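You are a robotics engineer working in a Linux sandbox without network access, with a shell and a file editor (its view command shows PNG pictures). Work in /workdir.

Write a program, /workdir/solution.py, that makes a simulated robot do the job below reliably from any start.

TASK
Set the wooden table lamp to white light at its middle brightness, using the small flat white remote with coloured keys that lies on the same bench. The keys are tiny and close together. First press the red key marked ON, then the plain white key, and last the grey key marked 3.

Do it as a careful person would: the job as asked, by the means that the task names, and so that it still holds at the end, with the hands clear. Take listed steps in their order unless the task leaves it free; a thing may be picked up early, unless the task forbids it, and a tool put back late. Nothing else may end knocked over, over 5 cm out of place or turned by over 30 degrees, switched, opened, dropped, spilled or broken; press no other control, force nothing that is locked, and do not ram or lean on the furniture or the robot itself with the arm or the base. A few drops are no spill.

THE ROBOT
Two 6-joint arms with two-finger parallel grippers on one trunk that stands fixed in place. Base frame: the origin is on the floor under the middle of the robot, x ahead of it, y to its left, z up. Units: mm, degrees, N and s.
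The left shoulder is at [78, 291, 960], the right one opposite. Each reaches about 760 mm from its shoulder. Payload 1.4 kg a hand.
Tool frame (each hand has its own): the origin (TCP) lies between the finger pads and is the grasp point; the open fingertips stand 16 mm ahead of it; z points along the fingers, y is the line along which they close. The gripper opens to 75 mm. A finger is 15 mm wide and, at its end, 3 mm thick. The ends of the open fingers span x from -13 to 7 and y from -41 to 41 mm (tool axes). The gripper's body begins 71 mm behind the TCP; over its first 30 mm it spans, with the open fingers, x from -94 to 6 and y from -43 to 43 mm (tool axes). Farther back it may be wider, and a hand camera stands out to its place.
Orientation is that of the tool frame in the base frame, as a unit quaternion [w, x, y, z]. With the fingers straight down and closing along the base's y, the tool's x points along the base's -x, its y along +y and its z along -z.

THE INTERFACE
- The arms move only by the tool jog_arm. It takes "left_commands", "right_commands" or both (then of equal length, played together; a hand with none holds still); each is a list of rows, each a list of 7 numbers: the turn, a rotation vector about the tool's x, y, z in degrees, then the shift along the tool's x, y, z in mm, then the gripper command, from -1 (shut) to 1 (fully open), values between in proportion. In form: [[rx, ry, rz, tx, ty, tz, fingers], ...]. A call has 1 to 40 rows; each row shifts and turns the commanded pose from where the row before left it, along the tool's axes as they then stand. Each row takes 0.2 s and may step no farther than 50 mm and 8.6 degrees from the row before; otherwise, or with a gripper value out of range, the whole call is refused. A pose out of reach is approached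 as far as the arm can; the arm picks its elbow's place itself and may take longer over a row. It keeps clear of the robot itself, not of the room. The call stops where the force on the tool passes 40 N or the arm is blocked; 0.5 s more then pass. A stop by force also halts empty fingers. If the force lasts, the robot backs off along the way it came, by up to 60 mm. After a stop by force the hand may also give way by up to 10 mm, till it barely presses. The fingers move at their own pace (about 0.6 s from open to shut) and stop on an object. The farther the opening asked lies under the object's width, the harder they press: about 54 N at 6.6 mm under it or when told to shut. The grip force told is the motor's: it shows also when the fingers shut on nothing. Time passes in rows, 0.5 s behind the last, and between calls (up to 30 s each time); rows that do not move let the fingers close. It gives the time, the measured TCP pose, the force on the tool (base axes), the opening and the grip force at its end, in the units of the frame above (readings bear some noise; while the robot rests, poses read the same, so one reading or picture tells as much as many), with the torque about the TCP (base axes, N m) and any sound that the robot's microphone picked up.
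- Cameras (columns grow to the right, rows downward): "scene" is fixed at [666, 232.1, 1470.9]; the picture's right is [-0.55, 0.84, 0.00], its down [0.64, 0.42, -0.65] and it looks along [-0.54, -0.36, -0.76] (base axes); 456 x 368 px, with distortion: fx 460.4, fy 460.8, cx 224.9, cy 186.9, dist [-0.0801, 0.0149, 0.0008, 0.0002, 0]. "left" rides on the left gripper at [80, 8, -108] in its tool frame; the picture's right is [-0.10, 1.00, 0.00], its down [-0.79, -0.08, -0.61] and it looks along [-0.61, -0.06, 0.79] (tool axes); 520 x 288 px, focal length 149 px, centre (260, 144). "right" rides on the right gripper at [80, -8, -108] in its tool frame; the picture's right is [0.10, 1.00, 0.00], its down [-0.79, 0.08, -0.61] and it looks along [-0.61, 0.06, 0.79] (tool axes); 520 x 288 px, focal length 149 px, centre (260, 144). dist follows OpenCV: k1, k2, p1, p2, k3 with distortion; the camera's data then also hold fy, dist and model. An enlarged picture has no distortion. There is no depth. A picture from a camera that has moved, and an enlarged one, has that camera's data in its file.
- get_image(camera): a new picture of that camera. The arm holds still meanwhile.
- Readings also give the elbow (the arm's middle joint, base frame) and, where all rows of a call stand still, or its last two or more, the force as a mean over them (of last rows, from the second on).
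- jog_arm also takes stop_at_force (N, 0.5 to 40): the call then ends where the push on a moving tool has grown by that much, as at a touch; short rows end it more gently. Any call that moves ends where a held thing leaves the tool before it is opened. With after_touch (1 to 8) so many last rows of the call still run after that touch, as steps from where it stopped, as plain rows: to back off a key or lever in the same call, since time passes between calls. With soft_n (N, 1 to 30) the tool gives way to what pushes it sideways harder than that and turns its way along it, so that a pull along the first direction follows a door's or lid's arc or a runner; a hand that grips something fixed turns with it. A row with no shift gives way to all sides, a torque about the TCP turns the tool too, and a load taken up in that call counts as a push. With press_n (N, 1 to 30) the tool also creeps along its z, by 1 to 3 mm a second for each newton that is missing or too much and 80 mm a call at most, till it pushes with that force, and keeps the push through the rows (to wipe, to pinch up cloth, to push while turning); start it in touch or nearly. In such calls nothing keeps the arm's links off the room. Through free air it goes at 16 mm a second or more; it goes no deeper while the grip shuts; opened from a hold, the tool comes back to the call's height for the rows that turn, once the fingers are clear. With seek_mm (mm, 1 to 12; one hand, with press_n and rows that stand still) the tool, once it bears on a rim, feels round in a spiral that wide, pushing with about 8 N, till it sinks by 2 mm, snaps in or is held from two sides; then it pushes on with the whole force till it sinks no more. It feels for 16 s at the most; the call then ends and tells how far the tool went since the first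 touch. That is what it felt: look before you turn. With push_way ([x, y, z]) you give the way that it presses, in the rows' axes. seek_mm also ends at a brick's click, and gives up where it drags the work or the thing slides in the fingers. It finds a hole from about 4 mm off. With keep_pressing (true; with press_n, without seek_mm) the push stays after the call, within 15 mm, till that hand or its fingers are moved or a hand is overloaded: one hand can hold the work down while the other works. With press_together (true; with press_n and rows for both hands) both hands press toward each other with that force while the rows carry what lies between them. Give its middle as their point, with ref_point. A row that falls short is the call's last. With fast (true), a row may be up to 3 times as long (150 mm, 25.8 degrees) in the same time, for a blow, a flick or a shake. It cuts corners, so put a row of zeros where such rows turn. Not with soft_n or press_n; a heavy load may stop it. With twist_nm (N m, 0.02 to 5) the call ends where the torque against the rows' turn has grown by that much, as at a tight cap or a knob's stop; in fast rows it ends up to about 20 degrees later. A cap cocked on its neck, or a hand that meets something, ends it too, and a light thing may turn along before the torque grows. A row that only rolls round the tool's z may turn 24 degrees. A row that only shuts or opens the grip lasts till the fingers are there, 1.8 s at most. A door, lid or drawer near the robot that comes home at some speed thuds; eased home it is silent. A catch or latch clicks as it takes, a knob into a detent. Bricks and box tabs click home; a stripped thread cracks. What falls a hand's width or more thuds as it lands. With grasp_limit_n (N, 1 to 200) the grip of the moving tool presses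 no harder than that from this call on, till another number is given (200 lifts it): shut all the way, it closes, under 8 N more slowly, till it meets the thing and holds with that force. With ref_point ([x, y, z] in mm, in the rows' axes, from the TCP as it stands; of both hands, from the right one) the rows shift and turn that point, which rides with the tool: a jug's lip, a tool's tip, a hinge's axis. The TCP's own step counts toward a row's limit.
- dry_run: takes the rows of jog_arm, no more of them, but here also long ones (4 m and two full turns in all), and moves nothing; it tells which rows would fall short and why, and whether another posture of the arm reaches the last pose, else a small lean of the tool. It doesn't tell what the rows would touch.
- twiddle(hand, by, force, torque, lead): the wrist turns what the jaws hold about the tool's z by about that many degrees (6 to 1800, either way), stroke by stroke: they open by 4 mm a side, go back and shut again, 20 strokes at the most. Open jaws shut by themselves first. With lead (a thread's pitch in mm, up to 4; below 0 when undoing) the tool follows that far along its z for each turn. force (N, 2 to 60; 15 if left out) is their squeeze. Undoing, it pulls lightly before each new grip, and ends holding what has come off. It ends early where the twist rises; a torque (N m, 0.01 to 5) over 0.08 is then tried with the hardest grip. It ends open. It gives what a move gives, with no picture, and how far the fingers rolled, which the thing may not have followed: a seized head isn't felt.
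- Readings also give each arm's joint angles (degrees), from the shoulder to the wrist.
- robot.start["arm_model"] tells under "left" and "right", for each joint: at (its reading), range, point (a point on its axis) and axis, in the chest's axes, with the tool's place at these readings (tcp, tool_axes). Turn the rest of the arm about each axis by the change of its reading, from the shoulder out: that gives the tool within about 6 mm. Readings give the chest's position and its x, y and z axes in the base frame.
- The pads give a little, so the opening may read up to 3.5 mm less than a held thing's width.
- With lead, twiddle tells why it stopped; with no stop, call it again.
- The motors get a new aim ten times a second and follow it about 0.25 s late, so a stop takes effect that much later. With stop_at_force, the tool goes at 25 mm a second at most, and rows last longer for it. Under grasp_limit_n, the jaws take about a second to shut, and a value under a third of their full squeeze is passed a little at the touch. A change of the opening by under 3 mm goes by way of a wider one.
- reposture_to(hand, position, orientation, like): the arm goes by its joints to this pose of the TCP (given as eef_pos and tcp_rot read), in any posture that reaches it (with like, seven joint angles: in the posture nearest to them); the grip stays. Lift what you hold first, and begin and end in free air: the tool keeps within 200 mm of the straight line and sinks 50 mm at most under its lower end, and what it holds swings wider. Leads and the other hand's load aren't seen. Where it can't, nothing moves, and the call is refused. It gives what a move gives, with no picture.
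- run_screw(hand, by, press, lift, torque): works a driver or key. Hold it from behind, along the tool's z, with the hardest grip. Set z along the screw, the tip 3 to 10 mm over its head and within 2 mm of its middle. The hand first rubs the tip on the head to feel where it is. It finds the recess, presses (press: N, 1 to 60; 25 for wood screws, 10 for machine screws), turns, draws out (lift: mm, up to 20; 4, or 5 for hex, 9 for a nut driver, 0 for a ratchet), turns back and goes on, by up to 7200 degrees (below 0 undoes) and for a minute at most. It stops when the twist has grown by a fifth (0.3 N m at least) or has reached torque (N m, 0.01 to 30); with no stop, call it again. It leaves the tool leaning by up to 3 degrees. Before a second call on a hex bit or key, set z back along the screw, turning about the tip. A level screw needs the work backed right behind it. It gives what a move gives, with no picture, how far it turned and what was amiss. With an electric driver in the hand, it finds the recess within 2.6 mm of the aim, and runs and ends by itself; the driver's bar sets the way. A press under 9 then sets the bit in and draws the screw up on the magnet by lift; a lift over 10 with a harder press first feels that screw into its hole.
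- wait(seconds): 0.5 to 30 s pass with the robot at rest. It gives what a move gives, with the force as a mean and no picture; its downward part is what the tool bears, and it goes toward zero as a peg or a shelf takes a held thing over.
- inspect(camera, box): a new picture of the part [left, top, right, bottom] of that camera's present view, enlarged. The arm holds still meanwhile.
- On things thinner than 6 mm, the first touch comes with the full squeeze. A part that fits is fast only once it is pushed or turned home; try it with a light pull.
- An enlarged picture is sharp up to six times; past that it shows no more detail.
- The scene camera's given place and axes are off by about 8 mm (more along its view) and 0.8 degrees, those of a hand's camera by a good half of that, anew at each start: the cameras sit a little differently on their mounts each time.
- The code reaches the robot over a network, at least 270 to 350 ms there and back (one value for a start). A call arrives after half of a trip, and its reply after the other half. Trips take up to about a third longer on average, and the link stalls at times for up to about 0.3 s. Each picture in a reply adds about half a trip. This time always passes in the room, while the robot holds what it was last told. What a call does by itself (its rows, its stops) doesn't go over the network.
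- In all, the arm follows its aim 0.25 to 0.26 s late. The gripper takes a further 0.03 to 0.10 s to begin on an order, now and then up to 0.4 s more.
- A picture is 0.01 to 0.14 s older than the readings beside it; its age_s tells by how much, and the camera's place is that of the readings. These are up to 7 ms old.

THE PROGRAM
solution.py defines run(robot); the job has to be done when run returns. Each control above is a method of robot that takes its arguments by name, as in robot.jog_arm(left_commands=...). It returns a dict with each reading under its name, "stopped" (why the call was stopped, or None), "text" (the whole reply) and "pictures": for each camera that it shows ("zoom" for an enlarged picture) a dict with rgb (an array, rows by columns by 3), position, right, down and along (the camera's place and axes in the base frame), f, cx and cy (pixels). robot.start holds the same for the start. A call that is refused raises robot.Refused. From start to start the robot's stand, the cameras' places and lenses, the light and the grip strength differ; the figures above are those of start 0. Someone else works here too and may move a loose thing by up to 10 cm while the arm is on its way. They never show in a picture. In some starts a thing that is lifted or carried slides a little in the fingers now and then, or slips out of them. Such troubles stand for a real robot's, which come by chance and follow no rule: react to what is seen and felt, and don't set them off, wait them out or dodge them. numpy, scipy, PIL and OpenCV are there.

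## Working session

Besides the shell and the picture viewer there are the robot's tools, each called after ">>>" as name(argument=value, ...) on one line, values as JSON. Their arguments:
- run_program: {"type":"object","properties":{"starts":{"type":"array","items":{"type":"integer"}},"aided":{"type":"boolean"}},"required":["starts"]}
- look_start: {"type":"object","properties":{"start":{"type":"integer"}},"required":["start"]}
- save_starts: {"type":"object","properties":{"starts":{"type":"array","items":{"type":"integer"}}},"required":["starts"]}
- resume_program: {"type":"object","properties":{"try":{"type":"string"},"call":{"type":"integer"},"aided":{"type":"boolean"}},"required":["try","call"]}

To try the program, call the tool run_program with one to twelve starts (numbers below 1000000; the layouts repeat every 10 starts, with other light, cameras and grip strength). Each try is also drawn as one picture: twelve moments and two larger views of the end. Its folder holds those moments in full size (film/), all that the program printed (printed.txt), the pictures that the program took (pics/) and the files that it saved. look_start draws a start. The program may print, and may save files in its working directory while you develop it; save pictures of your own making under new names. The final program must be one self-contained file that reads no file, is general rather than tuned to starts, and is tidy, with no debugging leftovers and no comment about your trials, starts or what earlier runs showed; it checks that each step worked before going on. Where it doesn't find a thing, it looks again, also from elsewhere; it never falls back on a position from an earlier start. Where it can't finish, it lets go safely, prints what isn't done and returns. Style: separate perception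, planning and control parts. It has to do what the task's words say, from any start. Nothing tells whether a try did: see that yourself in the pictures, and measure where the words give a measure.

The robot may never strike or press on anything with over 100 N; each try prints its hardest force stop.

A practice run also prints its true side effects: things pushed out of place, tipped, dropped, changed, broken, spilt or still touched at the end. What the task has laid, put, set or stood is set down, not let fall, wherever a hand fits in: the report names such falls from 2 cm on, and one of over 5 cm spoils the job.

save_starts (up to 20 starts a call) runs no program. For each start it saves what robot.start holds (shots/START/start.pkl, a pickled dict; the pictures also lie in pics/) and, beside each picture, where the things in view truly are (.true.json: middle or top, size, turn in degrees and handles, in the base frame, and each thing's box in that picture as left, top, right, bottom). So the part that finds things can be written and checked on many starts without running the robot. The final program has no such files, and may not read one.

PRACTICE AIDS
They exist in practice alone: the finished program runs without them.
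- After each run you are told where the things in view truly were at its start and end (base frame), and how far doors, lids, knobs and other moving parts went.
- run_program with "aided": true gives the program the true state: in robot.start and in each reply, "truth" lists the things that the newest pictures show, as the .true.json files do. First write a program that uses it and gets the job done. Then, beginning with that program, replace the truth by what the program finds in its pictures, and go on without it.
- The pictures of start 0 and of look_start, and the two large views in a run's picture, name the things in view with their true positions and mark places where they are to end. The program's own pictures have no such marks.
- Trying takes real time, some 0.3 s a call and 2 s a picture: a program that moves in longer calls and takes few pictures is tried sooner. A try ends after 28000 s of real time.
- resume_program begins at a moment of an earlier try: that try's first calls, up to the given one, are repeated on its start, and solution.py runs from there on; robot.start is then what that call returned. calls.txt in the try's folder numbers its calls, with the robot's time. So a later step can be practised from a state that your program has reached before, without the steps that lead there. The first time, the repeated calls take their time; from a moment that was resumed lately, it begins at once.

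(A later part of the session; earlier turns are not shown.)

```bash
cd /workdir; cat > solution.py <<'EOF'
import numpy as np, pickle, os
from scipy.spatial.transform import Rotation as Rot
def R_of(q): return Rot.from_quat([q[1],q[2],q[3],q[0]]).as_matrix()
def run(robot):
    print(os.getcwd(), os.listdir('.'), os.path.exists('/workdir/shots'))
    s=robot.start
    def show(r,h='right'):
        print(r['t'],r[h+'_eef_pos'],r[h+'_tcp_rot'],r[h+'_force'],r[h+'_width'],r[h+'_joint angles'],r['stopped'],list(r['pictures']))
    r=robot.jog_arm(right_commands=[[0,0,0,0,0,0,-1]]*4,left_commands=[[0,0,0,0,0,0,-1]]*4)
    print(r['text']); print(r.keys())
    show(r)
    z=robot.inspect(camera='right',box=[217,105,303,153]); print(z['text'],{k:(v if k!='rgb' else v.shape) for k,v in z['pictures']['zoom'].items()}, z.keys())
    z=robot.inspect(camera='left',box=[220,90,300,170]); print({k:(v if k!='rgb' else v.shape) for k,v in z['pictures']['zoom'].items()})
    # move right to above the front of the remote
    r=robot.jog_arm(right_commands=[[0,0,0,-8,20,0,-1]]*6); show(r)
    r=robot.jog_arm(right_commands=[[0,0,0,0,0,0,-1]]*2); show(r)
    r=robot.jog_arm(right_commands=[[0,0,0,0,0,0,-1]]*2); show(r)
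    robot.get_image(camera='left')
    z=robot.inspect(camera='left',box=[80,100,220,240])
    r=robot.jog_arm(right_commands=[[0,0,0,-10,0,20,-1]]*4); show(r)
    robot.get_image(camera='right')
    z=robot.inspect(camera='right',box=[220,60,340,160]); print({k:(v if k!='rgb' else v.shape) for k,v in z['pictures']['zoom'].items()})
    robot.get_image(camera='scene')
    robot.get_image(camera='left')
    for i in range(8):
        r=robot.jog_arm(right_commands=[[0,0,0,1,0,0,-1]]); show(r)
    for i in range(12):
        r=robot.jog_arm(right_commands=[[0,0,0,-1,0,0,-1]]); show(r)
    for i in range(10):
        r=robot.jog_arm(right_commands=[[0,0,0,0,-1,0,-1]]); show(r)
    print(r.get('truth'))
EOF
```

```text
(no output)
```

>>> run_program(starts=[0], aided=true)

```text
start 0: the program ran to its end; ended at 43 s after 43 calls; force stops 0; side effects: none; picture: runs/002_start0/film.png
truly, at the start (base frame, mm): lamp remote on key middle [446.0, 1.0, 828.0], slid to -0.0 (shut 0.0, open 1.0); lamp remote white key middle [387.0, 14.0, 828.0], slid to -0.0 (shut 0.0, open 1.0); lamp remote level three key middle [416.0, 1.0, 828.0], slid to -0.0 (shut 0.0, open 1.0); table number one stand middle [476.0, 106.0, 931.0], turned 81.0 degrees; table lamp middle [515.0, -127.0, 1123.0], turned 91.0 degrees; lamp remote level five key middle [387.0, 1.0, 828.0], slid to -0.0 (shut 0.0, open 1.0); table number two stand middle [495.0, 213.0, 933.0], turned 85.0 degrees; lamp remote level four key middle [402.0, 1.0, 828.0], slid to -0.0 (shut 0.0, open 1.0); lamp remote pink key middle [402.0, 14.0, 828.0], slid to -0.0 (shut 0.0, open 1.0); lamp remote lime key middle [387.0, 27.0, 828.0], slid to -0.0 (shut 0.0, open 1.0); lamp remote level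 two key middle [431.0, 1.0, 828.0], slid to -0.0 (shut 0.0, open 1.0); lamp remote middle [410.0, 20.0, 823.0], turned -90.0 degrees; lamp remote off key middle [446.0, 14.0, 828.0], slid to -0.0 (shut 0.0, open 1.0); table number three stand middle [500.0, 301.0, 933.0], turned 87.0 degrees; oak beam offcut middle [511.0, 254.0, 856.0], turned 90.0 degrees; table number four stand middle [500.0, 392.0, 931.0], turned 85.0 degrees
truly, at the end (base frame, mm): lamp remote on key middle [446.0, 1.0, 828.0], slid to -0.0 (shut 0.0, open 1.0); lamp remote white key middle [387.0, 14.0, 828.0], slid to -0.0 (shut 0.0, open 1.0); lamp remote level three key middle [416.0, 1.0, 828.0], slid to -0.0 (shut 0.0, open 1.0); lamp remote level five key middle [387.0, 1.0, 828.0], slid to -0.0 (shut 0.0, open 1.0); lamp remote level four key middle [402.0, 1.0, 828.0], slid to -0.0 (shut 0.0, open 1.0); lamp remote pink key middle [402.0, 14.0, 828.0], slid to -0.0 (shut 0.0, open 1.0); lamp remote level two key middle [431.0, 1.0, 828.0], slid to -0.0 (shut 0.0, open 1.0); lamp remote purple key middle [416.0, 14.0, 828.0], slid to -0.0 (shut 0.0, open 1.0); lamp remote lime key middle [387.0, 27.0, 828.0], slid to -0.0 (shut 0.0, open 1.0); lamp remote sky key middle [402.0, 27.0, 828.0], slid to -0.0 (shut 0.0, open 1.0); lamp remote blue key middle [431.0, 14.0, 828.0], slid to -0.0 (shut 0.0, open 1.0); lamp remote middle [410.0, 20.0, 823.0], turned -90.0 degrees; lamp remote teal key middle [416.0, 27.0, 828.0], slid to -0.0 (shut 0.0, open 1.0); lamp remote off key middle [446.0, 14.0, 828.0], slid to -0.0 (shut 0.0, open 1.0); lamp remote green key middle [431.0, 27.0, 828.0], slid to -0.0 (shut 0.0, open 1.0); lamp remote coral key middle [387.0, 40.0, 828.0], slid to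 -0.0 (shut 0.0, open 1.0)
truly, parts that move: lamp remote on key slides from 0 (shut) to 1 (open) mm: -0 at the start, -0 to -0 on the way, -0 at the end; lamp remote white key slides from 0 (shut) to 1 (open) mm: -0 at the start, -0 to -0 on the way, -0 at the end; lamp remote level three key slides from 0 (shut) to 1 (open) mm: -0 at the start, -0 to -0 on the way, -0 at the end; lamp remote level five key slides from 0 (shut) to 1 (open) mm: -0 at the start, -0 to -0 on the way, -0 at the end; lamp remote level four key slides from 0 (shut) to 1 (open) mm: -0 at the start, -0 to -0 on the way, -0 at the end; lamp remote pink key slides from 0 (shut) to 1 (open) mm: -0 at the start, -0 to -0 on the way, -0 at the end; lamp remote lime key slides from 0 (shut) to 1 (open) mm: -0 at the start, -0 to -0 on the way, -0 at the end; lamp remote level two key slides from 0 (shut) to 1 (open) mm: -0 at the start, -0 to -0 on the way, -0 at the end
[416.0, 1.0, 828.0], 'handles': [[416.0, 1.0, 829.0]], 'moves': 'slides', 'axis': [0.0, 0.0, -1.0], 'now': -0.0, 'shut_open': [0.0, 1.0]}, {'name': 'lamp remote level five key', 'centre': [387.0, 1.0, 828.0], 'handles': [[387.0, 1.0, 829.0]], 'moves': 'slides', 'axis': [0.0, 0.0, -1.0], 'now': -0.0, 'shut_open': [0.0, 1.0]}, {'name': 'lamp remote level four key', 'centre': [402.0, 1.0, 828.0], 'handles': [[402.0, 1.0, 829.0]], 'moves': 'slides', 'axis': [0.0, 0.0, -1.0], 'now': -0.0, 'shut_open': [0.0, 1.0]}, {'name': 'lamp remote pink key', 'centre': [402.0, 14.0, 828.0], 'handles': [[402.0, 14.0, 829.0]], 'moves': 'slides', 'axis': [0.0, 0.0, -1.0], 'now': -0.0, 'shut_open': [0.0, 1.0]}, {'name': 'lamp remote level two key', 'centre': [431.0, 1.0, 828.0], 'handles': [[431.0, 1.0, 829.0]], 'moves': 'slides', 'axis': [0.0, 0.0,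 -1.0], 'now': -0.0, 'shut_open': [0.0, 1.0]}, {'name': 'lamp remote purple key', 'centre': [416.0, 14.0, 828.0], 'handles': [[416.0, 14.0, 829.0]], 'moves': 'slides', 'axis': [0.0, 0.0, -1.0], 'now': -0.0, 'shut_open': [0.0, 1.0]}, {'name': 'lamp remote lime key', 'centre': [387.0, 27.0, 828.0], 'handles': [[387.0, 27.0, 829.0]], 'moves': 'slides', 'axis': [0.0, 0.0, -1.0], 'now': -0.0, 'shut_open': [0.0, 1.0]}, {'name': 'lamp remote sky key', 'centre': [402.0, 27.0, 828.0], 'handles': [[402.0, 27.0, 829.0]], 'moves': 'slides', 'axis': [0.0, 0.0, -1.0], 'now': -0.0, 'shut_open': [0.0, 1.0]}, {'name': 'lamp remote blue key', 'centre': [431.0, 14.0, 828.0], 'handles': [[431.0, 14.0, 829.0]], 'moves': 'slides', 'axis': [0.0, 0.0, -1.0], 'now': -0.0, 'shut_open': [0.0, 1.0]}, {'name': 'lamp remote', 'centre': [410.0, 20.0, 823.0], 'size': [60.0, 100.0, 7.0], 'yaw': -90.0, 'tilt': 0, 'foot_top_z': [820.0, 827.0]}, {'name': 'lamp remote teal key', 'centre': [416.0, 27.0, 828.0], 'handles': [[416.0, 27.0, 829.0]], 'moves': 'slides', 'axis': [0.0, 0.0, -1.0], 'now': -0.0, 'shut_open': [0.0, 1.0]}, {'name': 'lamp remote off key', 'centre': [446.0, 14.0, 828.0], 'handles': [[446.0, 14.0, 829.0]], 'moves': 'slides', 'axis': [0.0, 0.0, -1.0], 'now': -0.0, 'shut_open': [0.0, 1.0]}, {'name': 'lamp remote green key', 'centre': [431.0, 27.0, 828.0], 'handles': [[431.0, 27.0, 829.0]], 'moves': 'slides', 'axis': [0.0, 0.0, -1.0], 'now': -0.0, 'shut_open': [0.0, 1.0]}, {'name': 'lamp remote coral key', 'centre': [387.0, 40.0, 828.0], 'handles': [[387.0, 40.0, 829.0]], 'moves': 'slides', 'axis': [0.0, 0.0, -1.0], 'now': -0.0, 'shut_open': [0.0, 1.0]}]
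```

```bash
cd /workdir/runs/002_start0; ls . pics; cut -c1-420 printed.txt | head -75; head -5 calls.txt
```

```text
.:
calls.txt
film
film.png
pics
printed.txt
solution.py

pics:
000_left.json
000_left.png
000_right.json
000_right.png
000_scene.json
000_scene.png
002_zoom.json
002_zoom.png
003_zoom.json
003_zoom.png
008_left.json
008_left.png
009_zoom.json
009_zoom.png
011_right.json
011_right.png
012_zoom.json
012_zoom.png
013_scene.json
013_scene.png
014_left.json
014_left.png
/workdir/runs/002_start0 ['.link', 'solution.py', 'printed.txt', 'pics'] True
t: 1.9
left_eef_pos: [295.3, 154.4, 1026.4]
left_tcp_rot: [0.002, 0.002, 1.0, -0.004]
left_force: [0.2, 0.6, -0.4]
left_mean force: [-0.18, 0.15, -0.08]
left_wrist_torque: [0.03, -0.01, 0.01]
left_width: 0.0
left_grasp_force: 41.5
left_joint angles: [27.4, 10.0, 0.0, 83.1, 86.6, 89.7, 27.2]
left_elbow: [117.8, 270.2, 1219.8]
right_eef_pos: [307.5, -130.2, 990.3]
right_tcp_rot: [0.003, -0.003, 1.0, -0.002]
right_force: [-0.2, 0.2, 0.3]
right_mean force: [-0.11, -0.11, 0.02]
right_wrist_torque: [0.0, 0.01, 0.03]
right_width: 0.0
right_grasp_force: 41.8
right_joint angles: [30.4, 14.2, 0.0, 86.1, 79.4, 90.3, 30.1]
right_elbow: [133.0, -257.0, 1215.9]
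left joints allow a turn about the tool's z of: [150.0, -90.0]
right joints allow a turn about the tool's z of: [90.0, -160.0]
chest position: [0.0, -0.1, 959.9]
chest axes: [[1.0, 0.0, 0.0], [0.0, 1.0, 0.0], [0.0, 0.0, 1.0]]
dict_keys(['stopped', 'text', 't', 'left_eef_pos', 'left_tcp_rot', 'left_force', 'left_mean force', 'left_wrist_torque', 'left_width', 'left_grasp_force', 'left_joint angles', 'left_elbow', 'right_eef_pos', 'right_tcp_rot', 'right_force', 'right_mean force', 'right_wrist_torque', 'right_width', 'right_grasp_force', 'right_joint angles', 'right_elbow', "left joints allow a turn about the tool's z of", "right joints al
1.9 [307.5, -130.2, 990.3] [0.003, -0.003, 1.0, -0.002] [-0.2, 0.2, 0.3] 0.0 [30.4, 14.2, 0.0, 86.1, 79.4, 90.3, 30.1] None []
6.00 times; it has an f, cx and cy of its own {'position': array([ 226.9, -137.8, 1097.5]), 'right': array([-0.1009,  0.9949, -0.0037]), 'down': array([0.7839, 0.0818, 0.6155]), 'along': array([ 0.6126,  0.0593, -0.7882]), 'f': 892.0, 'cx': 260.0, 'cy': 234.0, 'age_s': 0.021, 'rgb': (288, 520, 3)} dict_keys(['stopped', 'text', '6.00 times; it has an f, cx and cy of its own', 'truth', 'pictures'])
{'position': array([ 214.8,  163.4, 1134.3]), 'right': array([ 0.102 ,  0.9947, -0.0078]), 'down': array([ 0.7855, -0.0758,  0.6142]), 'along': array([ 0.6104, -0.0687, -0.7892]), 'f': 535.2, 'cx': 260.0, 'cy': 194.4, 'age_s': 0.019, 'rgb': (288, 520, 3)}
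4.7 [342.6, -41.6, 991.4] [0.004, -0.004, 1.0, 0.001] [-8.5, -8.1, -4.9] 0.0 [38.5, 34.1, 0.0, 57.4, 88.0, 90.2, 38.0] None []
5.9 [342.9, -41.6, 991.5] [0.005, -0.004, 1.0, 0.002] [-4.3, -4.1, -3.1] 0.0 [38.5, 34.1, 0.0, 57.4, 87.9, 90.2, 38.0] None []
7.2 [342.9, -41.5, 991.5] [0.005, -0.004, 1.0, 0.002] [-3.9, -3.9, -2.3] 0.0 [38.5, 34.1, 0.0, 57.4, 88.0, 90.2, 38.0] None []
9.8 [381.7, -38.1, 916.0] [0.01, -0.001, 1.0, 0.004] [0.5, 0.4, 1.8] 0.0 [35.7, 40.7, 0.0, 63.7, 74.3, 90.2, 35.6] None []
{'position': array([ 298.8,  -46.8, 1022.3]), 'right': array([-0.0978,  0.9952,  0.0074]), 'down': array([0.7751, 0.0715, 0.6278]), 'along': array([ 0.6242,  0.0672, -0.7783]), 'f': 428.1, 'cx': 202.4, 'cy': 241.9, 'age_s': 0.043, 'rgb': (288, 520, 3)}
12.8 [381.6, -38.3, 915.9] [0.01, -0.001, 1.0, 0.004] [-0.5, 0.0, 1.1] 0.0 [35.7, 40.7, 0.0, 63.7, 74.3, 90.2, 35.6] None []
13.8 [380.5, -38.6, 914.0] [0.009, -0.002, 1.0, 0.004] [-3.7, -2.3, -0.1] 0.0 [35.8, 40.7, 0.0, 64.2, 74.1, 90.2, 35.6] None []
14.9 [380.7, -38.8, 914.0] [0.009, -0.001, 1.0, 0.004] [-0.2, 1.0, 0.8] 0.0 [35.7, 40.7, 0.0, 64.2, 74.1, 90.2, 35.6] None []
15.9 [380.5, -38.5, 913.9] [0.009, -0.002, 1.0, 0.004] [0.1, 0.9, 1.1] 0.0 [35.8, 40.7, 0.0, 64.2, 74.0, 90.2, 35.6] None []
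17.0 [379.0, -38.4, 912.2] [0.007, -0.003, 1.0, 0.003] [1.5, 1.2, -0.1] 0.0 [35.9, 40.7, 0.0, 64.7, 73.8, 90.2, 35.6] None []
18.0 [379.2, -38.7, 912.0] [0.007, -0.002, 1.0, 0.002] [1.0, 1.1, 0.4] 0.0 [35.8, 40.7, 0.0, 64.7, 73.8, 90.2, 35.6] None []
19.0 [377.4, -38.7, 910.2] [0.005, -0.003, 1.0, 0.001] [7.1, 4.3, 1.5] 0.0 [36.0, 40.7, 0.0, 65.2, 73.6, 90.2, 35.6] None []
20.1 [375.7, -40.0, 907.5] [0.001, -0.003, 1.0, -0.002] [-0.9, -2.1, -0.2] 0.0 [36.0, 40.7, 0.0, 65.8, 73.5, 90.2, 35.6] None []
21.1 [375.7, -40.2, 907.6] [0.001, -0.003, 1.0, -0.002] [-0.4, 0.7, -0.5] 0.0 [36.0, 40.7, 0.0, 65.8, 73.5, 90.2, 35.6] None []
22.1 [375.9, -40.6, 907.8] [0.001, -0.003, 1.0, -0.002] [-1.3, -2.0, -0.6] 0.0 [35.9, 40.7, 0.0, 65.8, 73.5, 90.2, 35.6] None []
23.2 [376.6, -40.4, 908.2] [0.002, -0.003, 1.0, -0.001] [-3.7, -2.5, -1.8] 0.0 [35.9, 40.7, 0.0, 65.6, 73.5, 90.2, 35.6] None []
24.2 [377.7, -39.7, 909.3] [0.004, -0.002, 1.0, 0.0] [-4.1, -3.0, -1.6] 0.0 [35.8, 40.7, 0.0, 65.4, 73.5, 90.2, 35.6] None []
25.2 [378.9, -39.6, 910.3] [0.005, -0.002, 1.0, 0.001] [-6.4, -4.7, -2.6] 0.0 [35.8, 40.8, 0.0, 65.1, 73.6, 90.2, 35.6] None []
26.3 [380.3, -39.1, 911.5] [0.007, -0.001, 1.0, 0.003] [-5.4, -3.3, -1.1] 0.0 [35.7, 40.9, 0.0, 64.5, 73.8, 90.2, 35.6] None []
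27.5 [380.8, -38.9, 911.9] [0.007, -0.001, 1.0, 0.003] [-4.7, -4.2, -0.5] 0.0 [35.7, 41.0, 0.0, 64.2, 74.0, 90.2, 35.6] None []
28.6 [381.6, -38.3, 912.2] [0.007, -0.001, 1.0, 0.003] [-7.5, -4.9, -1.7] 0.0 [35.7, 41.2, 0.0, 63.8, 74.2, 90.2, 35.6] None []
29.6 [382.6, -37.7, 911.8] [0.006, -0.002, 1.0, 0.002] [-1.9, -0.9, -1.5] 0.0 [35.7, 41.7, 0.0, 63.1, 74.5, 90.2, 35.5] None []
30.6 [383.6, -38.1, 912.2] [0.007, -0.001, 1.0, 0.003] [-5.0, -2.6, -1.7] 0.0 [35.6, 41.8, 0.0, 62.9, 74.5, 90.2, 35.4] None []
31.7 [384.3, -38.4, 911.6] [0.007, -0.001, 1.0, 0.002] [-10.5, -5.7, -2.0] 0.0 [35.5, 41.9, 0.0, 62.7, 74.6, 90.2, 35.3] None []
32.8 [385.8, -37.8, 912.1] [0.007, -0.001, 1.0, 0.002] [-6.5, -2.8, -3.1] 0.0 [35.4, 42.4, 0.0, 61.8, 75.0, 90.2, 35.3] None []
33.8 [386.4, -38.5, 911.9] [0.007, -0.001, 1.0, 0.003] [-3.3, -1.0, -0.1] 0.0 [35.3, 42.4, 0.0, 61.8, 75.0, 90.2, 35.2] None []
34.9 [387.2, -38.9, 911.6] [0.007, -0.001, 1.0, 0.003] [-2.8, -0.8, 0.1] 0.0 [35.2, 42.4, 0.0, 61.9, 74.9, 90.2, 35.1] None []
35.9 [387.6, -40.8, 911.2] [0.006, -0.001, 1.0, 0.002] [2.2, 2.2, 0.8] 0.0 [35.0, 42.4, 0.0, 62.0, 74.9, 90.2, 34.9] None []
37.0 [388.2, -41.6, 911.1] [0.006, -0.001, 1.0, 0.002] [1.8, 1.5, 1.6] 0.0 [34.9, 42.4, 0.0, 62.0, 74.8, 90.2, 34.8] None []
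38.0 [387.6, -42.2, 910.3] [0.004, -0.001, 1.0, 0.001] [2.8, 2.1, 1.0] 0.0 [34.9, 42.4, 0.0, 62.3, 74.9, 90.2, 34.8] None []
39.1 [387.5, -43.1, 909.6] [0.003, -0.001, 1.0, 0.0] [2.2, 2.1, 0.9] 0.0 [34.8, 42.4, 0.0, 62.5, 74.8, 90.3, 34.6] None []
40.1 [387.1, -44.2, 908.7] [0.003, -0.001, 1.0, -0.001] [2.9, 2.1, 0.9] 0.0 [34.7, 42.4, 0.0, 62.7, 74.7, 90.3, 34.5] None []
41.2 [386.4, -45.6, 907.3] [0.001, -0.001, 1.0, -0.003] [3.5, 3.4, 1.0] 0.0 [34.6, 42.4, 0.0, 63.1, 74.6, 90.3, 34.4] None []
42.2 [386.9, -46.3, 906.2] [0.0, -0.001, 1.0, -0.003] [4.0, 2.5, 0.2] 0.0 [34.5, 42.3, 0.0, 63.4, 74.4, 90.3, 34.3] None []
43.3 [386.9, -47.2, 906.0] [0.0, -0.001, 1.0, -0.003] [3.6, 3.1, 0.4] 0.0 [34.4, 42.3, 0.0, 63.5, 74.4, 90.3, 34.2] None []
[{'name': 'lamp remote on key', 'centre': [446.0, 1.0, 828.0], 'handles': [[446.0, 1.0, 829.0]], 'moves': 'slides', 'axis': [0.0, 0.0, -1.0], 'now': -0.0, 'shut_open': [0.0, 1.0]}, {'name': 'lamp remote white key', 'centre': [387.0, 14.0, 828.0], 'handles': [[387.0, 14.0, 829.0]], 'moves': 'slides', 'axis': [0.0, 0.0, -1.0], 'now': -0.0, 'shut_open': [0.0, 1.0]}, {'name': 'lamp remote level three key', 'centre': [416
1 1.9 s jog_arm
2 2.2 s inspect
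3 2.6 s inspect
4 4.7 s jog_arm
5 5.9 s jog_arm
```

View /workdir/runs/002_start0/film.png

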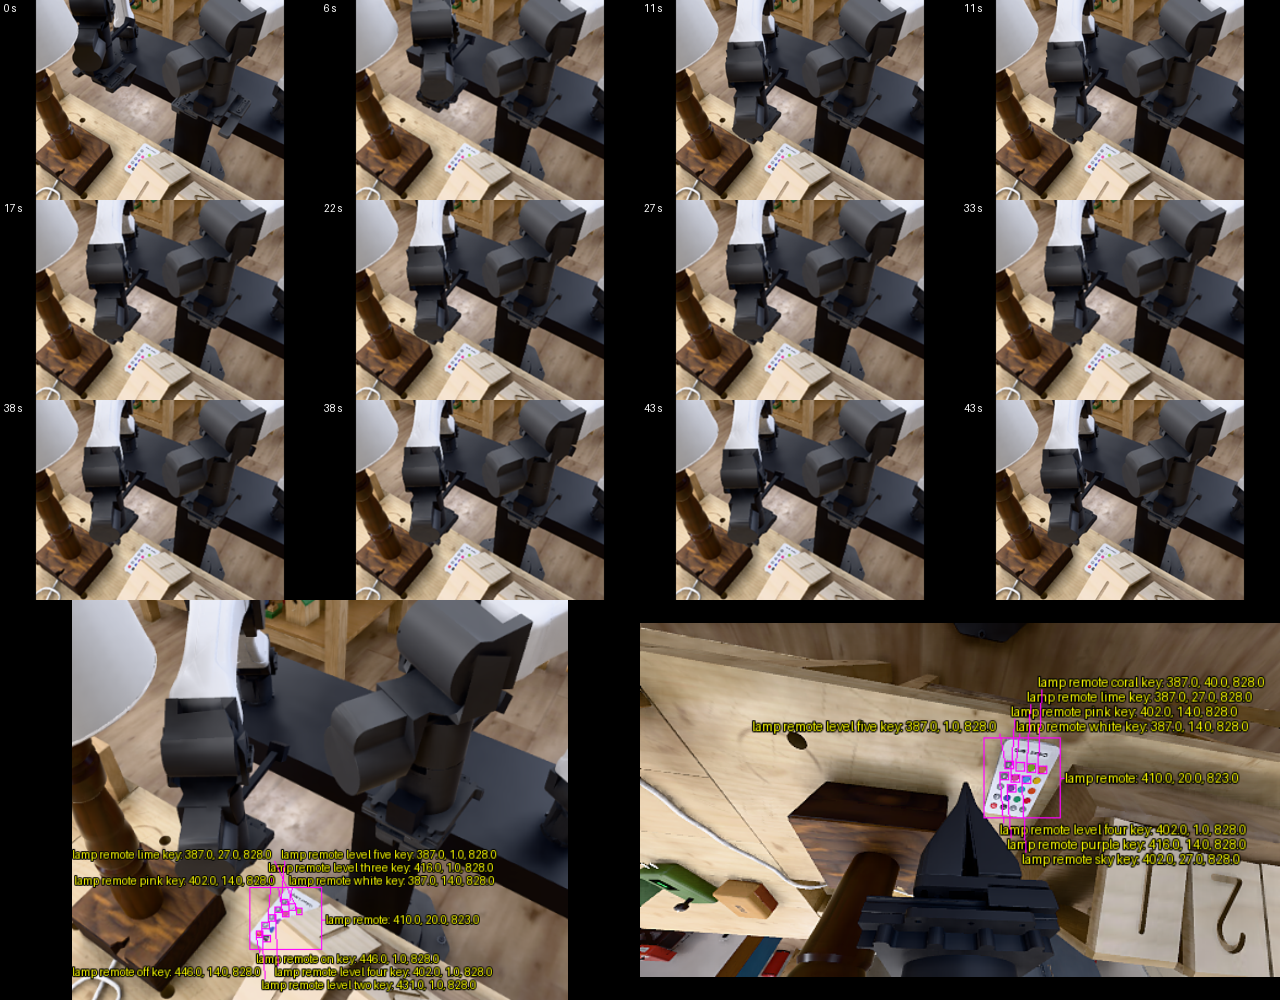

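```bash
cd /workdir; cat > mont.py <<'EOF'
import sys,cv2,numpy as np,os
out,n,scale=sys.argv[1],int(sys.argv[2]),float(sys.argv[3])
ims=[]
for f in sys.argv[4:]:
    im=cv2.imread(f); im=cv2.resize(im,None,fx=scale,fy=scale,interpolation=cv2.INTER_CUBIC if scale>1 else cv2.INTER_AREA)
    cv2.putText(im,os.path.basename(f)[:-4],(4,14),0,0.45,(0,255,255),1); ims.append(im)
H=max(i.shape[0] for i in ims);W=max(i.shape[1] for i in ims)
ims=[cv2.copyMakeBorder(i,0,H-i.shape[0],0,W-i.shape[1],0) for i in ims]
while len(ims)%n: ims.append(np.zeros_like(ims[0]))
cv2.imwrite(out,np.vstack([np.hstack(ims[i:i+n]) for i in range(0,len(ims),n)]))
EOF
P=runs/002_start0/pics; python3 mont.py mine/a.png 2 1.4 $P/002_zoom.png $P/012_zoom.png $P/009_zoom.png $P/014_left.png
```

```text
(no output)
```

View /workdir/mine/a.png

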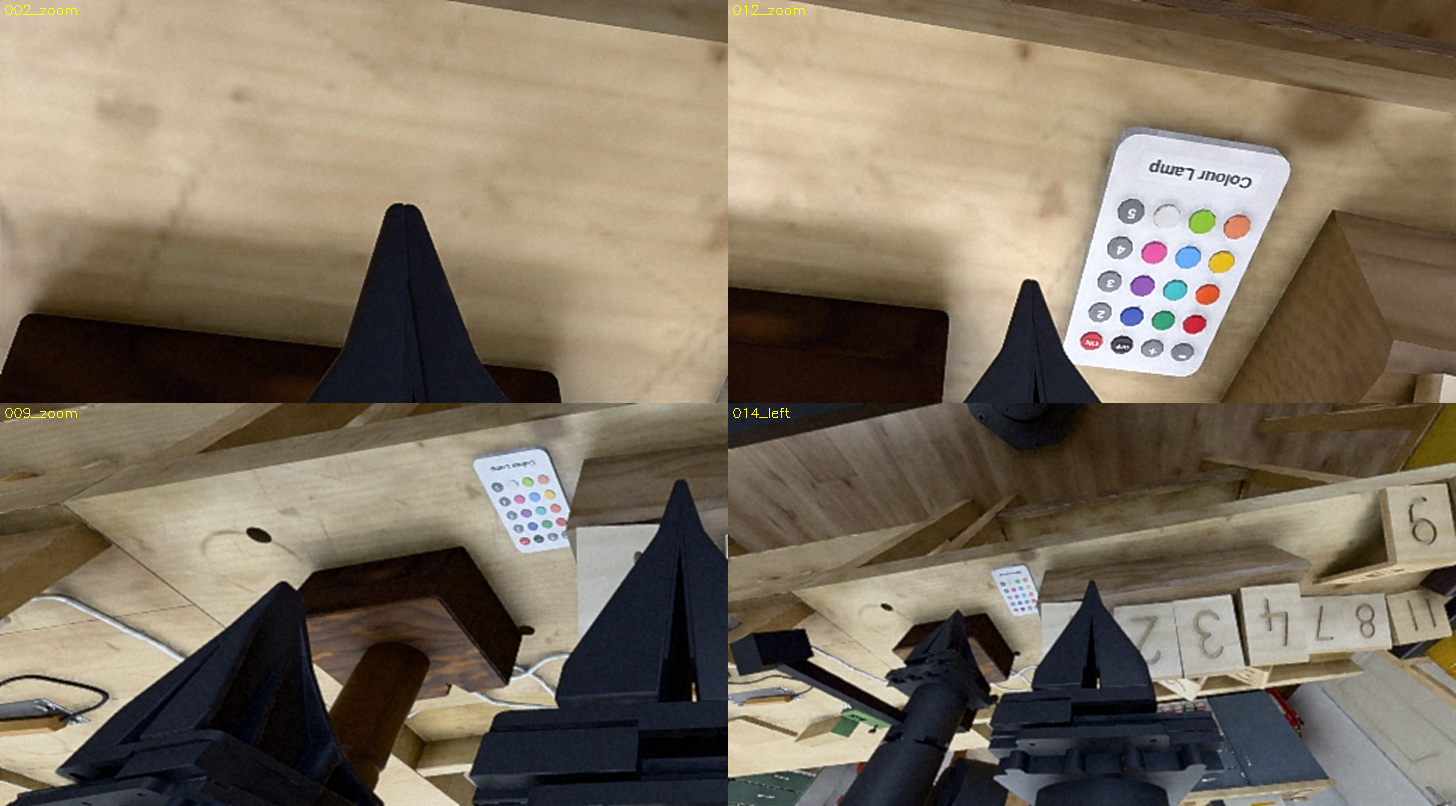

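```bash
cd /workdir; cat > devlib.py <<'EOF'
import numpy as np, pickle
from scipy.spatial.transform import Rotation as Rot
def R_of(q): return Rot.from_quat([q[1],q[2],q[3],q[0]]).as_matrix()
def q_of(R):
    q=Rot.from_matrix(R).as_quat(); return [q[3],q[0],q[1],q[2]]
DOWN=np.diag([-1.,1,-1])
def ori(yaw=0,lean=0,side=0):
    return Rot.from_euler('ZYX',[yaw,-lean,side],degrees=True).as_matrix()@DOWN
class Log:
    def __init__(s,robot): s.r=robot; s.log=[('start',{},robot.start)]; s.start=robot.start; s.Refused=robot.Refused
    def __getattr__(s,n):
        def f(**k):
            r=getattr(s.r,n)(**k); s.log.append((n,k,r)); return r
        return f
    def save(s): pickle.dump(s.log,open('log.pkl','wb'))
def extra(r):
    return [l for l in r['text'].split('\n') if not l.startswith(('left_','right_','chest','t:','left joints allow','right joints allow'))]
class Arm:
    def __init__(s,robot,h):
        s.robot=robot; s.h=h; s.r=robot.start; s.sync(); s.g=1
    @property
    def p(s): return np.array(s.r[s.h+'_eef_pos'])
    @property
    def R(s): return R_of(s.r[s.h+'_tcp_rot'])
    def sync(s): s.cp=s.p; s.cR=s.R
    def go(s,p=None,R=None,step=25,hold=0,quiet=False,**k):
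        p=s.cp if p is None else np.array(p,float); R=s.cR if R is None else R
        rv=Rot.from_matrix(s.cR.T@R).as_rotvec()
        n=max(1,int(np.ceil(np.linalg.norm(p-s.cp)/step-1e-6)),int(np.ceil(np.degrees(np.linalg.norm(rv))/6)))
        rows=[];Rc=s.cR
        for i in range(n):
            rows.append([*np.degrees(rv/n),*(Rc.T@(p-s.cp)/n),s.g]); Rc=Rc@Rot.from_rotvec(rv/n).as_matrix()
        rows+=[[0]*6+[s.g]]*hold
        s.r=s.robot.jog_arm(**{s.h+'_commands':[[float(v) for v in r] for r in rows]},**k)
        s.cp=p;s.cR=R
        if not quiet: s.show()
        return s.r
    def show(s):
        r=s.r;h=s.h
        print(r['t'],h,'cmd',s.cp.round(1),'err',(s.p-s.cp).round(1),np.degrees(Rot.from_matrix(s.R@s.cR.T).as_rotvec()).round(1),'F',r[h+'_force'],r[h+'_joint angles'],r['stopped'],extra(r))
EOF
cat > solution.py <<'EOF'
import sys; sys.path.insert(0,'/workdir')
from devlib import *
def box(pic,P,w=86):
    d=np.array(P)-pic['position']; z=d@pic['along']
    u=pic['cx']+pic['f']*(d@pic['right'])/z; v=pic['cy']+pic['f']*(d@pic['down'])/z
    h=w*288/520
    return [int(u-w/2),int(v-h/2),int(u+w/2),int(v+h/2)]
def run(robot):
    robot=Log(robot)
    try:
        L=Arm(robot,'left');A=Arm(robot,'right')
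        A.g=-1;A.go(hold=3)
        cam=robot.start['pictures']['left']
        P=np.array([255,45,1000.]); y=cam['position']-P; y/=np.linalg.norm(y)
        z=np.array([.5,.866,0]); z-=(z@y)*y; z/=np.linalg.norm(z)
        R=np.c_[np.cross(y,z),y,z]
        A.go(P-16*z,R,hold=2)
        pic=robot.get_image(camera='left')['pictures']['left']
        robot.inspect(camera='left',box=box(pic,A.p+8*A.R[:,2]))
        robot.inspect(camera='left',box=[0,0,260,144])
        robot.get_image(camera='scene')
        A.go([250,-200,1000],ori(0,10),hold=2)
        L.go([330,20,1000],ori(0,15))
        for z in (980,920,880,860):
            L.go([380,0,z],ori(0,15),hold=1)
            robot.get_image(camera='left')
            if z>900:
                for g in (1,0,-1):
                    L.g=g;L.go(hold=3); print(L.r['left_width'])
                    robot.inspect(camera='left',box=[200,90,330,162])
            robot.inspect(camera='left',box=[170,80,350,180])
            robot.inspect(camera='left',box=[217,105,303,153])
        robot.get_image(camera='scene');robot.get_image(camera='right')
        L.go([330,20,1000],ori(0,15))
    finally: robot.save()
EOF
```

```text
(no output)
```

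>>> run_program(starts=[3])

```text
start 3: the program ran to its end; ended at 44 s after 39 calls; force stops 0; side effects: none; picture: runs/003_start3/film.png
truly, at the start (base frame, mm): lamp remote on key middle [446.0, 0.0, 828.0], slid to -0.0 (shut 0.0, open 1.0); lamp remote white key middle [387.0, 13.0, 828.0], slid to -0.0 (shut 0.0, open 1.0); lamp remote level three key middle [416.0, 0.0, 828.0], slid to -0.0 (shut 0.0, open 1.0); table lamp middle [515.0, -128.0, 1123.0], turned 91.0 degrees; table number one stand middle [476.0, 106.0, 931.0], turned 81.0 degrees; lamp remote level five key middle [387.0, 0.0, 828.0], slid to -0.0 (shut 0.0, open 1.0); lamp remote level four key middle [402.0, 0.0, 828.0], slid to -0.0 (shut 0.0, open 1.0); lamp remote pink key middle [402.0, 13.0, 828.0], slid to -0.0 (shut 0.0, open 1.0); lamp remote lime key middle [387.0, 26.0, 828.0], slid to -0.0 (shut 0.0, open 1.0); lamp remote level two key middle [431.0, 0.0, 828.0], slid to -0.0 (shut 0.0, open 1.0); lamp remote purple key middle [416.0, 13.0, 828.0], slid to -0.0 (shut 0.0, open 1.0); lamp remote sky key middle [402.0, 26.0, 828.0], slid to -0.0 (shut 0.0, open 1.0); lamp remote middle [410.0, 20.0, 823.0], turned -90.0 degrees; table number two stand middle [495.0, 213.0, 933.0], turned 85.0 degrees; lamp remote coral key middle [387.0, 39.0, 828.0], slid to -0.0 (shut 0.0, open 1.0); lamp remote blue key middle [431.0, 13.0, 828.0], slid to -0.0 (shut 0.0, open 1.0)
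truly, at the end (base frame, mm): lamp remote on key middle [446.0, 0.0, 828.0], slid to -0.0 (shut 0.0, open 1.0); lamp remote white key middle [387.0, 13.0, 828.0], slid to -0.0 (shut 0.0, open 1.0); lamp remote level three key middle [416.0, 0.0, 828.0], slid to -0.0 (shut 0.0, open 1.0); lamp remote lime key middle [387.0, 26.0, 828.0], slid to -0.0 (shut 0.0, open 1.0); lamp remote coral key middle [387.0, 39.0, 828.0], slid to -0.0 (shut 0.0, open 1.0); lamp remote level five key middle [387.0, 0.0, 828.0], slid to -0.0 (shut 0.0, open 1.0); lamp remote sky key middle [402.0, 26.0, 828.0], slid to -0.0 (shut 0.0, open 1.0); lamp remote pink key middle [402.0, 13.0, 828.0], slid to -0.0 (shut 0.0, open 1.0); lamp remote yellow key middle [402.0, 39.0, 828.0], slid to -0.0 (shut 0.0, open 1.0); lamp remote level four key middle [402.0, 0.0, 828.0], slid to -0.0 (shut 0.0, open 1.0); table number one stand middle [476.0, 106.0, 931.0], turned 81.0 degrees; lamp remote teal key middle [416.0, 26.0, 828.0], slid to -0.0 (shut 0.0, open 1.0); lamp remote purple key middle [416.0, 13.0, 828.0], slid to -0.0 (shut 0.0, open 1.0); lamp remote middle [410.0, 20.0, 823.0], turned -90.0 degrees; lamp remote orange key middle [416.0, 39.0, 828.0], slid to -0.0 (shut 0.0, open 1.0); lamp remote green key middle [431.0, 26.0, 828.0], slid to -0.0 (shut 0.0, open 1.0)
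truly, parts that move: lamp remote on key slides from 0 (shut) to 1 (open) mm: -0 at the start, -0 to -0 on the way, -0 at the end; lamp remote white key slides from 0 (shut) to 1 (open) mm: -0 at the start, -0 to -0 on the way, -0 at the end; lamp remote level three key slides from 0 (shut) to 1 (open) mm: -0 at the start, -0 to -0 on the way, -0 at the end; lamp remote level five key slides from 0 (shut) to 1 (open) mm: -0 at the start, -0 to -0 on the way, -0 at the end; lamp remote level four key slides from 0 (shut) to 1 (open) mm: -0 at the start, -0 to -0 on the way, -0 at the end; lamp remote pink key slides from 0 (shut) to 1 (open) mm: -0 at the start, -0 to -0 on the way, -0 at the end; lamp remote lime key slides from 0 (shut) to 1 (open) mm: -0 at the start, -0 to -0 on the way, -0 at the end; lamp remote level two key slides from 0 (shut) to 1 (open) mm: -0 at the start, -0 to -0 on the way, -0 at the end
1.9 right cmd [ 316.8 -108.6  990.7] err [ 0.1 -0.1  0. ] [ 0.  -0.  -0.1] F [-0.7, 0.3, 0.2] [32.6, 18.5, 0.0, 80.5, 80.6, 90.3, 32.5] None []
5.7 right cmd [ 244.5   34.5 1006. ] err [1.  0.3 0.4] [-0.3 -0.3  0.1] F [1.3, 0.7, 2.2] [62.7, -20.2, 0.0, 144.0, -10.9, 106.7, 60.3] None []
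11.2 right cmd [ 250. -200. 1000.] err [-2.2  2.1 -2.6] [ 0.4  0.1 -0.2] F [-2.0, 0.2, -3.1] [26.4, -12.3, 0.0, 110.6, 72.7, 94.0, 26.3] None []
13.3 left cmd [ 330.   20. 1000.] err [-3.6  4.   0.4] [-0.   0.7  0.1] F [-4.1, 5.3, -3.6] [45.8, 23.0, 0.0, 71.1, 75.8, 100.2, 45.0] None []
14.9 left cmd [380.   0. 980.] err [-1.8 -0.3  1.8] [-0.3 -0.2  0.2] F [-5.5, 4.5, -3.3] [43.3, 36.0, 0.0, 55.7, 77.0, 100.2, 42.6] None []
17.3 left cmd [380.   0. 980.] err [-1.7 -0.3  1.8] [-0.3 -0.2  0.2] F [-4.2, 4.5, -2.4] [43.3, 36.0, 0.0, 55.7, 77.0, 100.2, 42.6] None []
74.9
19.7 left cmd [380.   0. 980.] err [-1.5 -0.3  1.8] [-0.1 -0.3  0.2] F [-1.0, 1.7, 0.0] [43.4, 36.0, 0.0, 55.7, 76.9, 100.4, 42.6] None []
38.1
22.1 left cmd [380.   0. 980.] err [-1.3 -0.1  1.7] [-0.4 -0.2  0.3] F [-2.1, 1.1, -1.0] [43.3, 36.0, 0.0, 55.7, 76.9, 100.1, 42.6] None []
0.0
25.3 left cmd [380.   0. 920.] err [ 0.4 -2.5  0.4] [-0.2  0.1  0.3] F [1.6, -3.5, 1.7] [43.4, 35.5, 0.0, 70.5, 62.9, 100.2, 42.7] None []
27.9 left cmd [380.   0. 920.] err [-0.3 -1.9 -1.5] [-0.1  0.1  0.2] F [0.6, -1.1, 1.3] [43.4, 35.5, 0.0, 70.9, 62.6, 100.2, 42.7] None []
74.9
30.4 left cmd [380.   0. 920.] err [-0.2 -1.7 -1.5] [-0.1  0.1  0.2] F [-0.3, 0.4, -0.1] [43.3, 35.5, 0.0, 70.9, 62.6, 100.2, 42.7] None []
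38.1
32.8 left cmd [380.   0. 920.] err [-0.2 -1.8 -1.5] [-0.1  0.1  0.2] F [-1.3, 0.4, -1.0] [43.4, 35.5, 0.0, 70.9, 62.6, 100.2, 42.7] None []
0.0
36.0 left cmd [380.   0. 880.] err [ 1.2 -3.9  5.9] [-0.6 -0.5  0.3] F [-0.5, -1.4, 0.8] [43.4, 36.2, 0.0, 77.3, 54.8, 100.2, 42.8] None []
38.8 left cmd [380.   0. 860.] err [ 0.6 -3.   5.1] [-0.6 -0.4  0.3] F [-0.6, 0.2, 2.6] [43.4, 37.0, 0.0, 80.8, 50.6, 100.2, 42.8] None []
43.5 left cmd [ 330.   20. 1000.] err [-0.5  1.7 -7.1] [0.3 0.7 0. ] F [0.4, 0.9, -3.1] [45.9, 24.0, 0.0, 71.4, 74.9, 100.4, 45.0] None []
```

```bash
cd /workdir; P=runs/003_start3/pics; ls $P/*.png | xargs -n1 basename | tr '\n' ' '; python3 mont.py mine/a.png 3 1 $P/004_zoom.png $P/005_zoom.png $P/01[0246]_*.png $P/02[0246]_*.png $P/03[45678]_*.png
```

```text
000_left.png 000_right.png 000_scene.png 004_left.png 005_zoom.png 006_zoom.png 007_scene.png 012_left.png 014_zoom.png 017_zoom.png 019_zoom.png 020_zoom.png 021_zoom.png 024_left.png 026_zoom.png 029_zoom.png 031_zoom.png 032_zoom.png 033_zoom.png 036_left.png 037_zoom.png 038_zoom.png 040_left.png 041_zoom.png 042_zoom.png 043_scene.png 044_right.png [ WARN:0@0.010] global loadsave.cpp:275 findDecoder imread_('runs/003_start3/pics/004_zoom.png'): can't open/read file: check file path/integrity
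Traceback (most recent call last):
  File "/workdir/mont.py", line 5, in <module>
    im=cv2.imread(f); im=cv2.resize(im,None,fx=scale,fy=scale,interpolation=cv2.INTER_CUBIC if scale>1 else cv2.INTER_AREA)
                         ~~~~~~~~~~^^^^^^^^^^^^^^^^^^^^^^^^^^^^^^^^^^^^^^^^^^^^^^^^^^^^^^^^^^^^^^^^^^^^^^^^^^^^^^^^^^^^^^^^
cv2.error: OpenCV(4.12.0) /io/opencv/modules/imgproc/src/resize.cpp:4208: error: (-215:Assertion failed) !ssize.empty() in function 'resize'
```

View /workdir/mine/a.png

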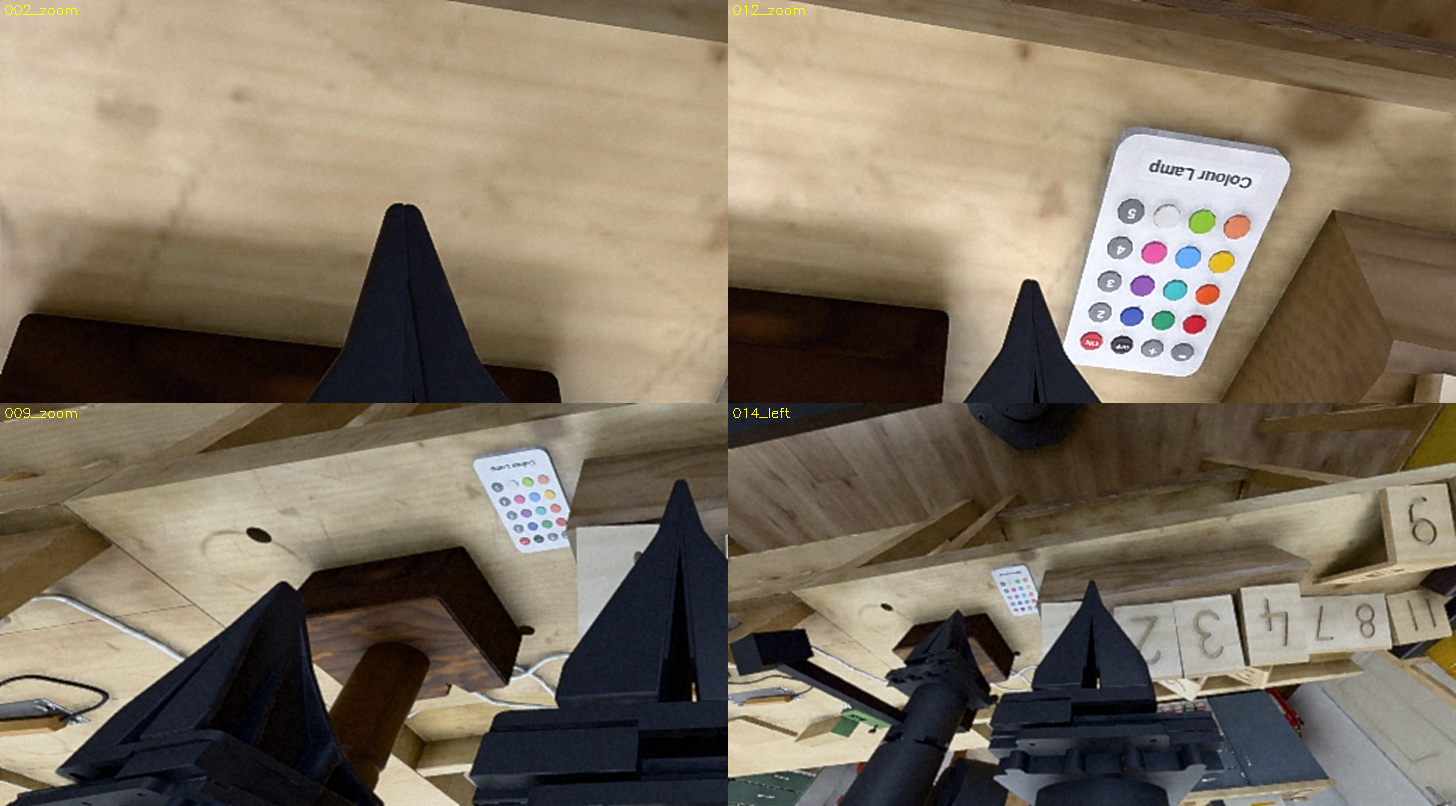

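```bash
cd /workdir; P=runs/003_start3/pics; python3 mont.py mine/a.png 3 1 $P/005*png $P/006*png $P/014*png $P/026*png $P/040*png $P/041*png $P/042*png $P/043*png $P/044*png
```

```text
(no output)
```

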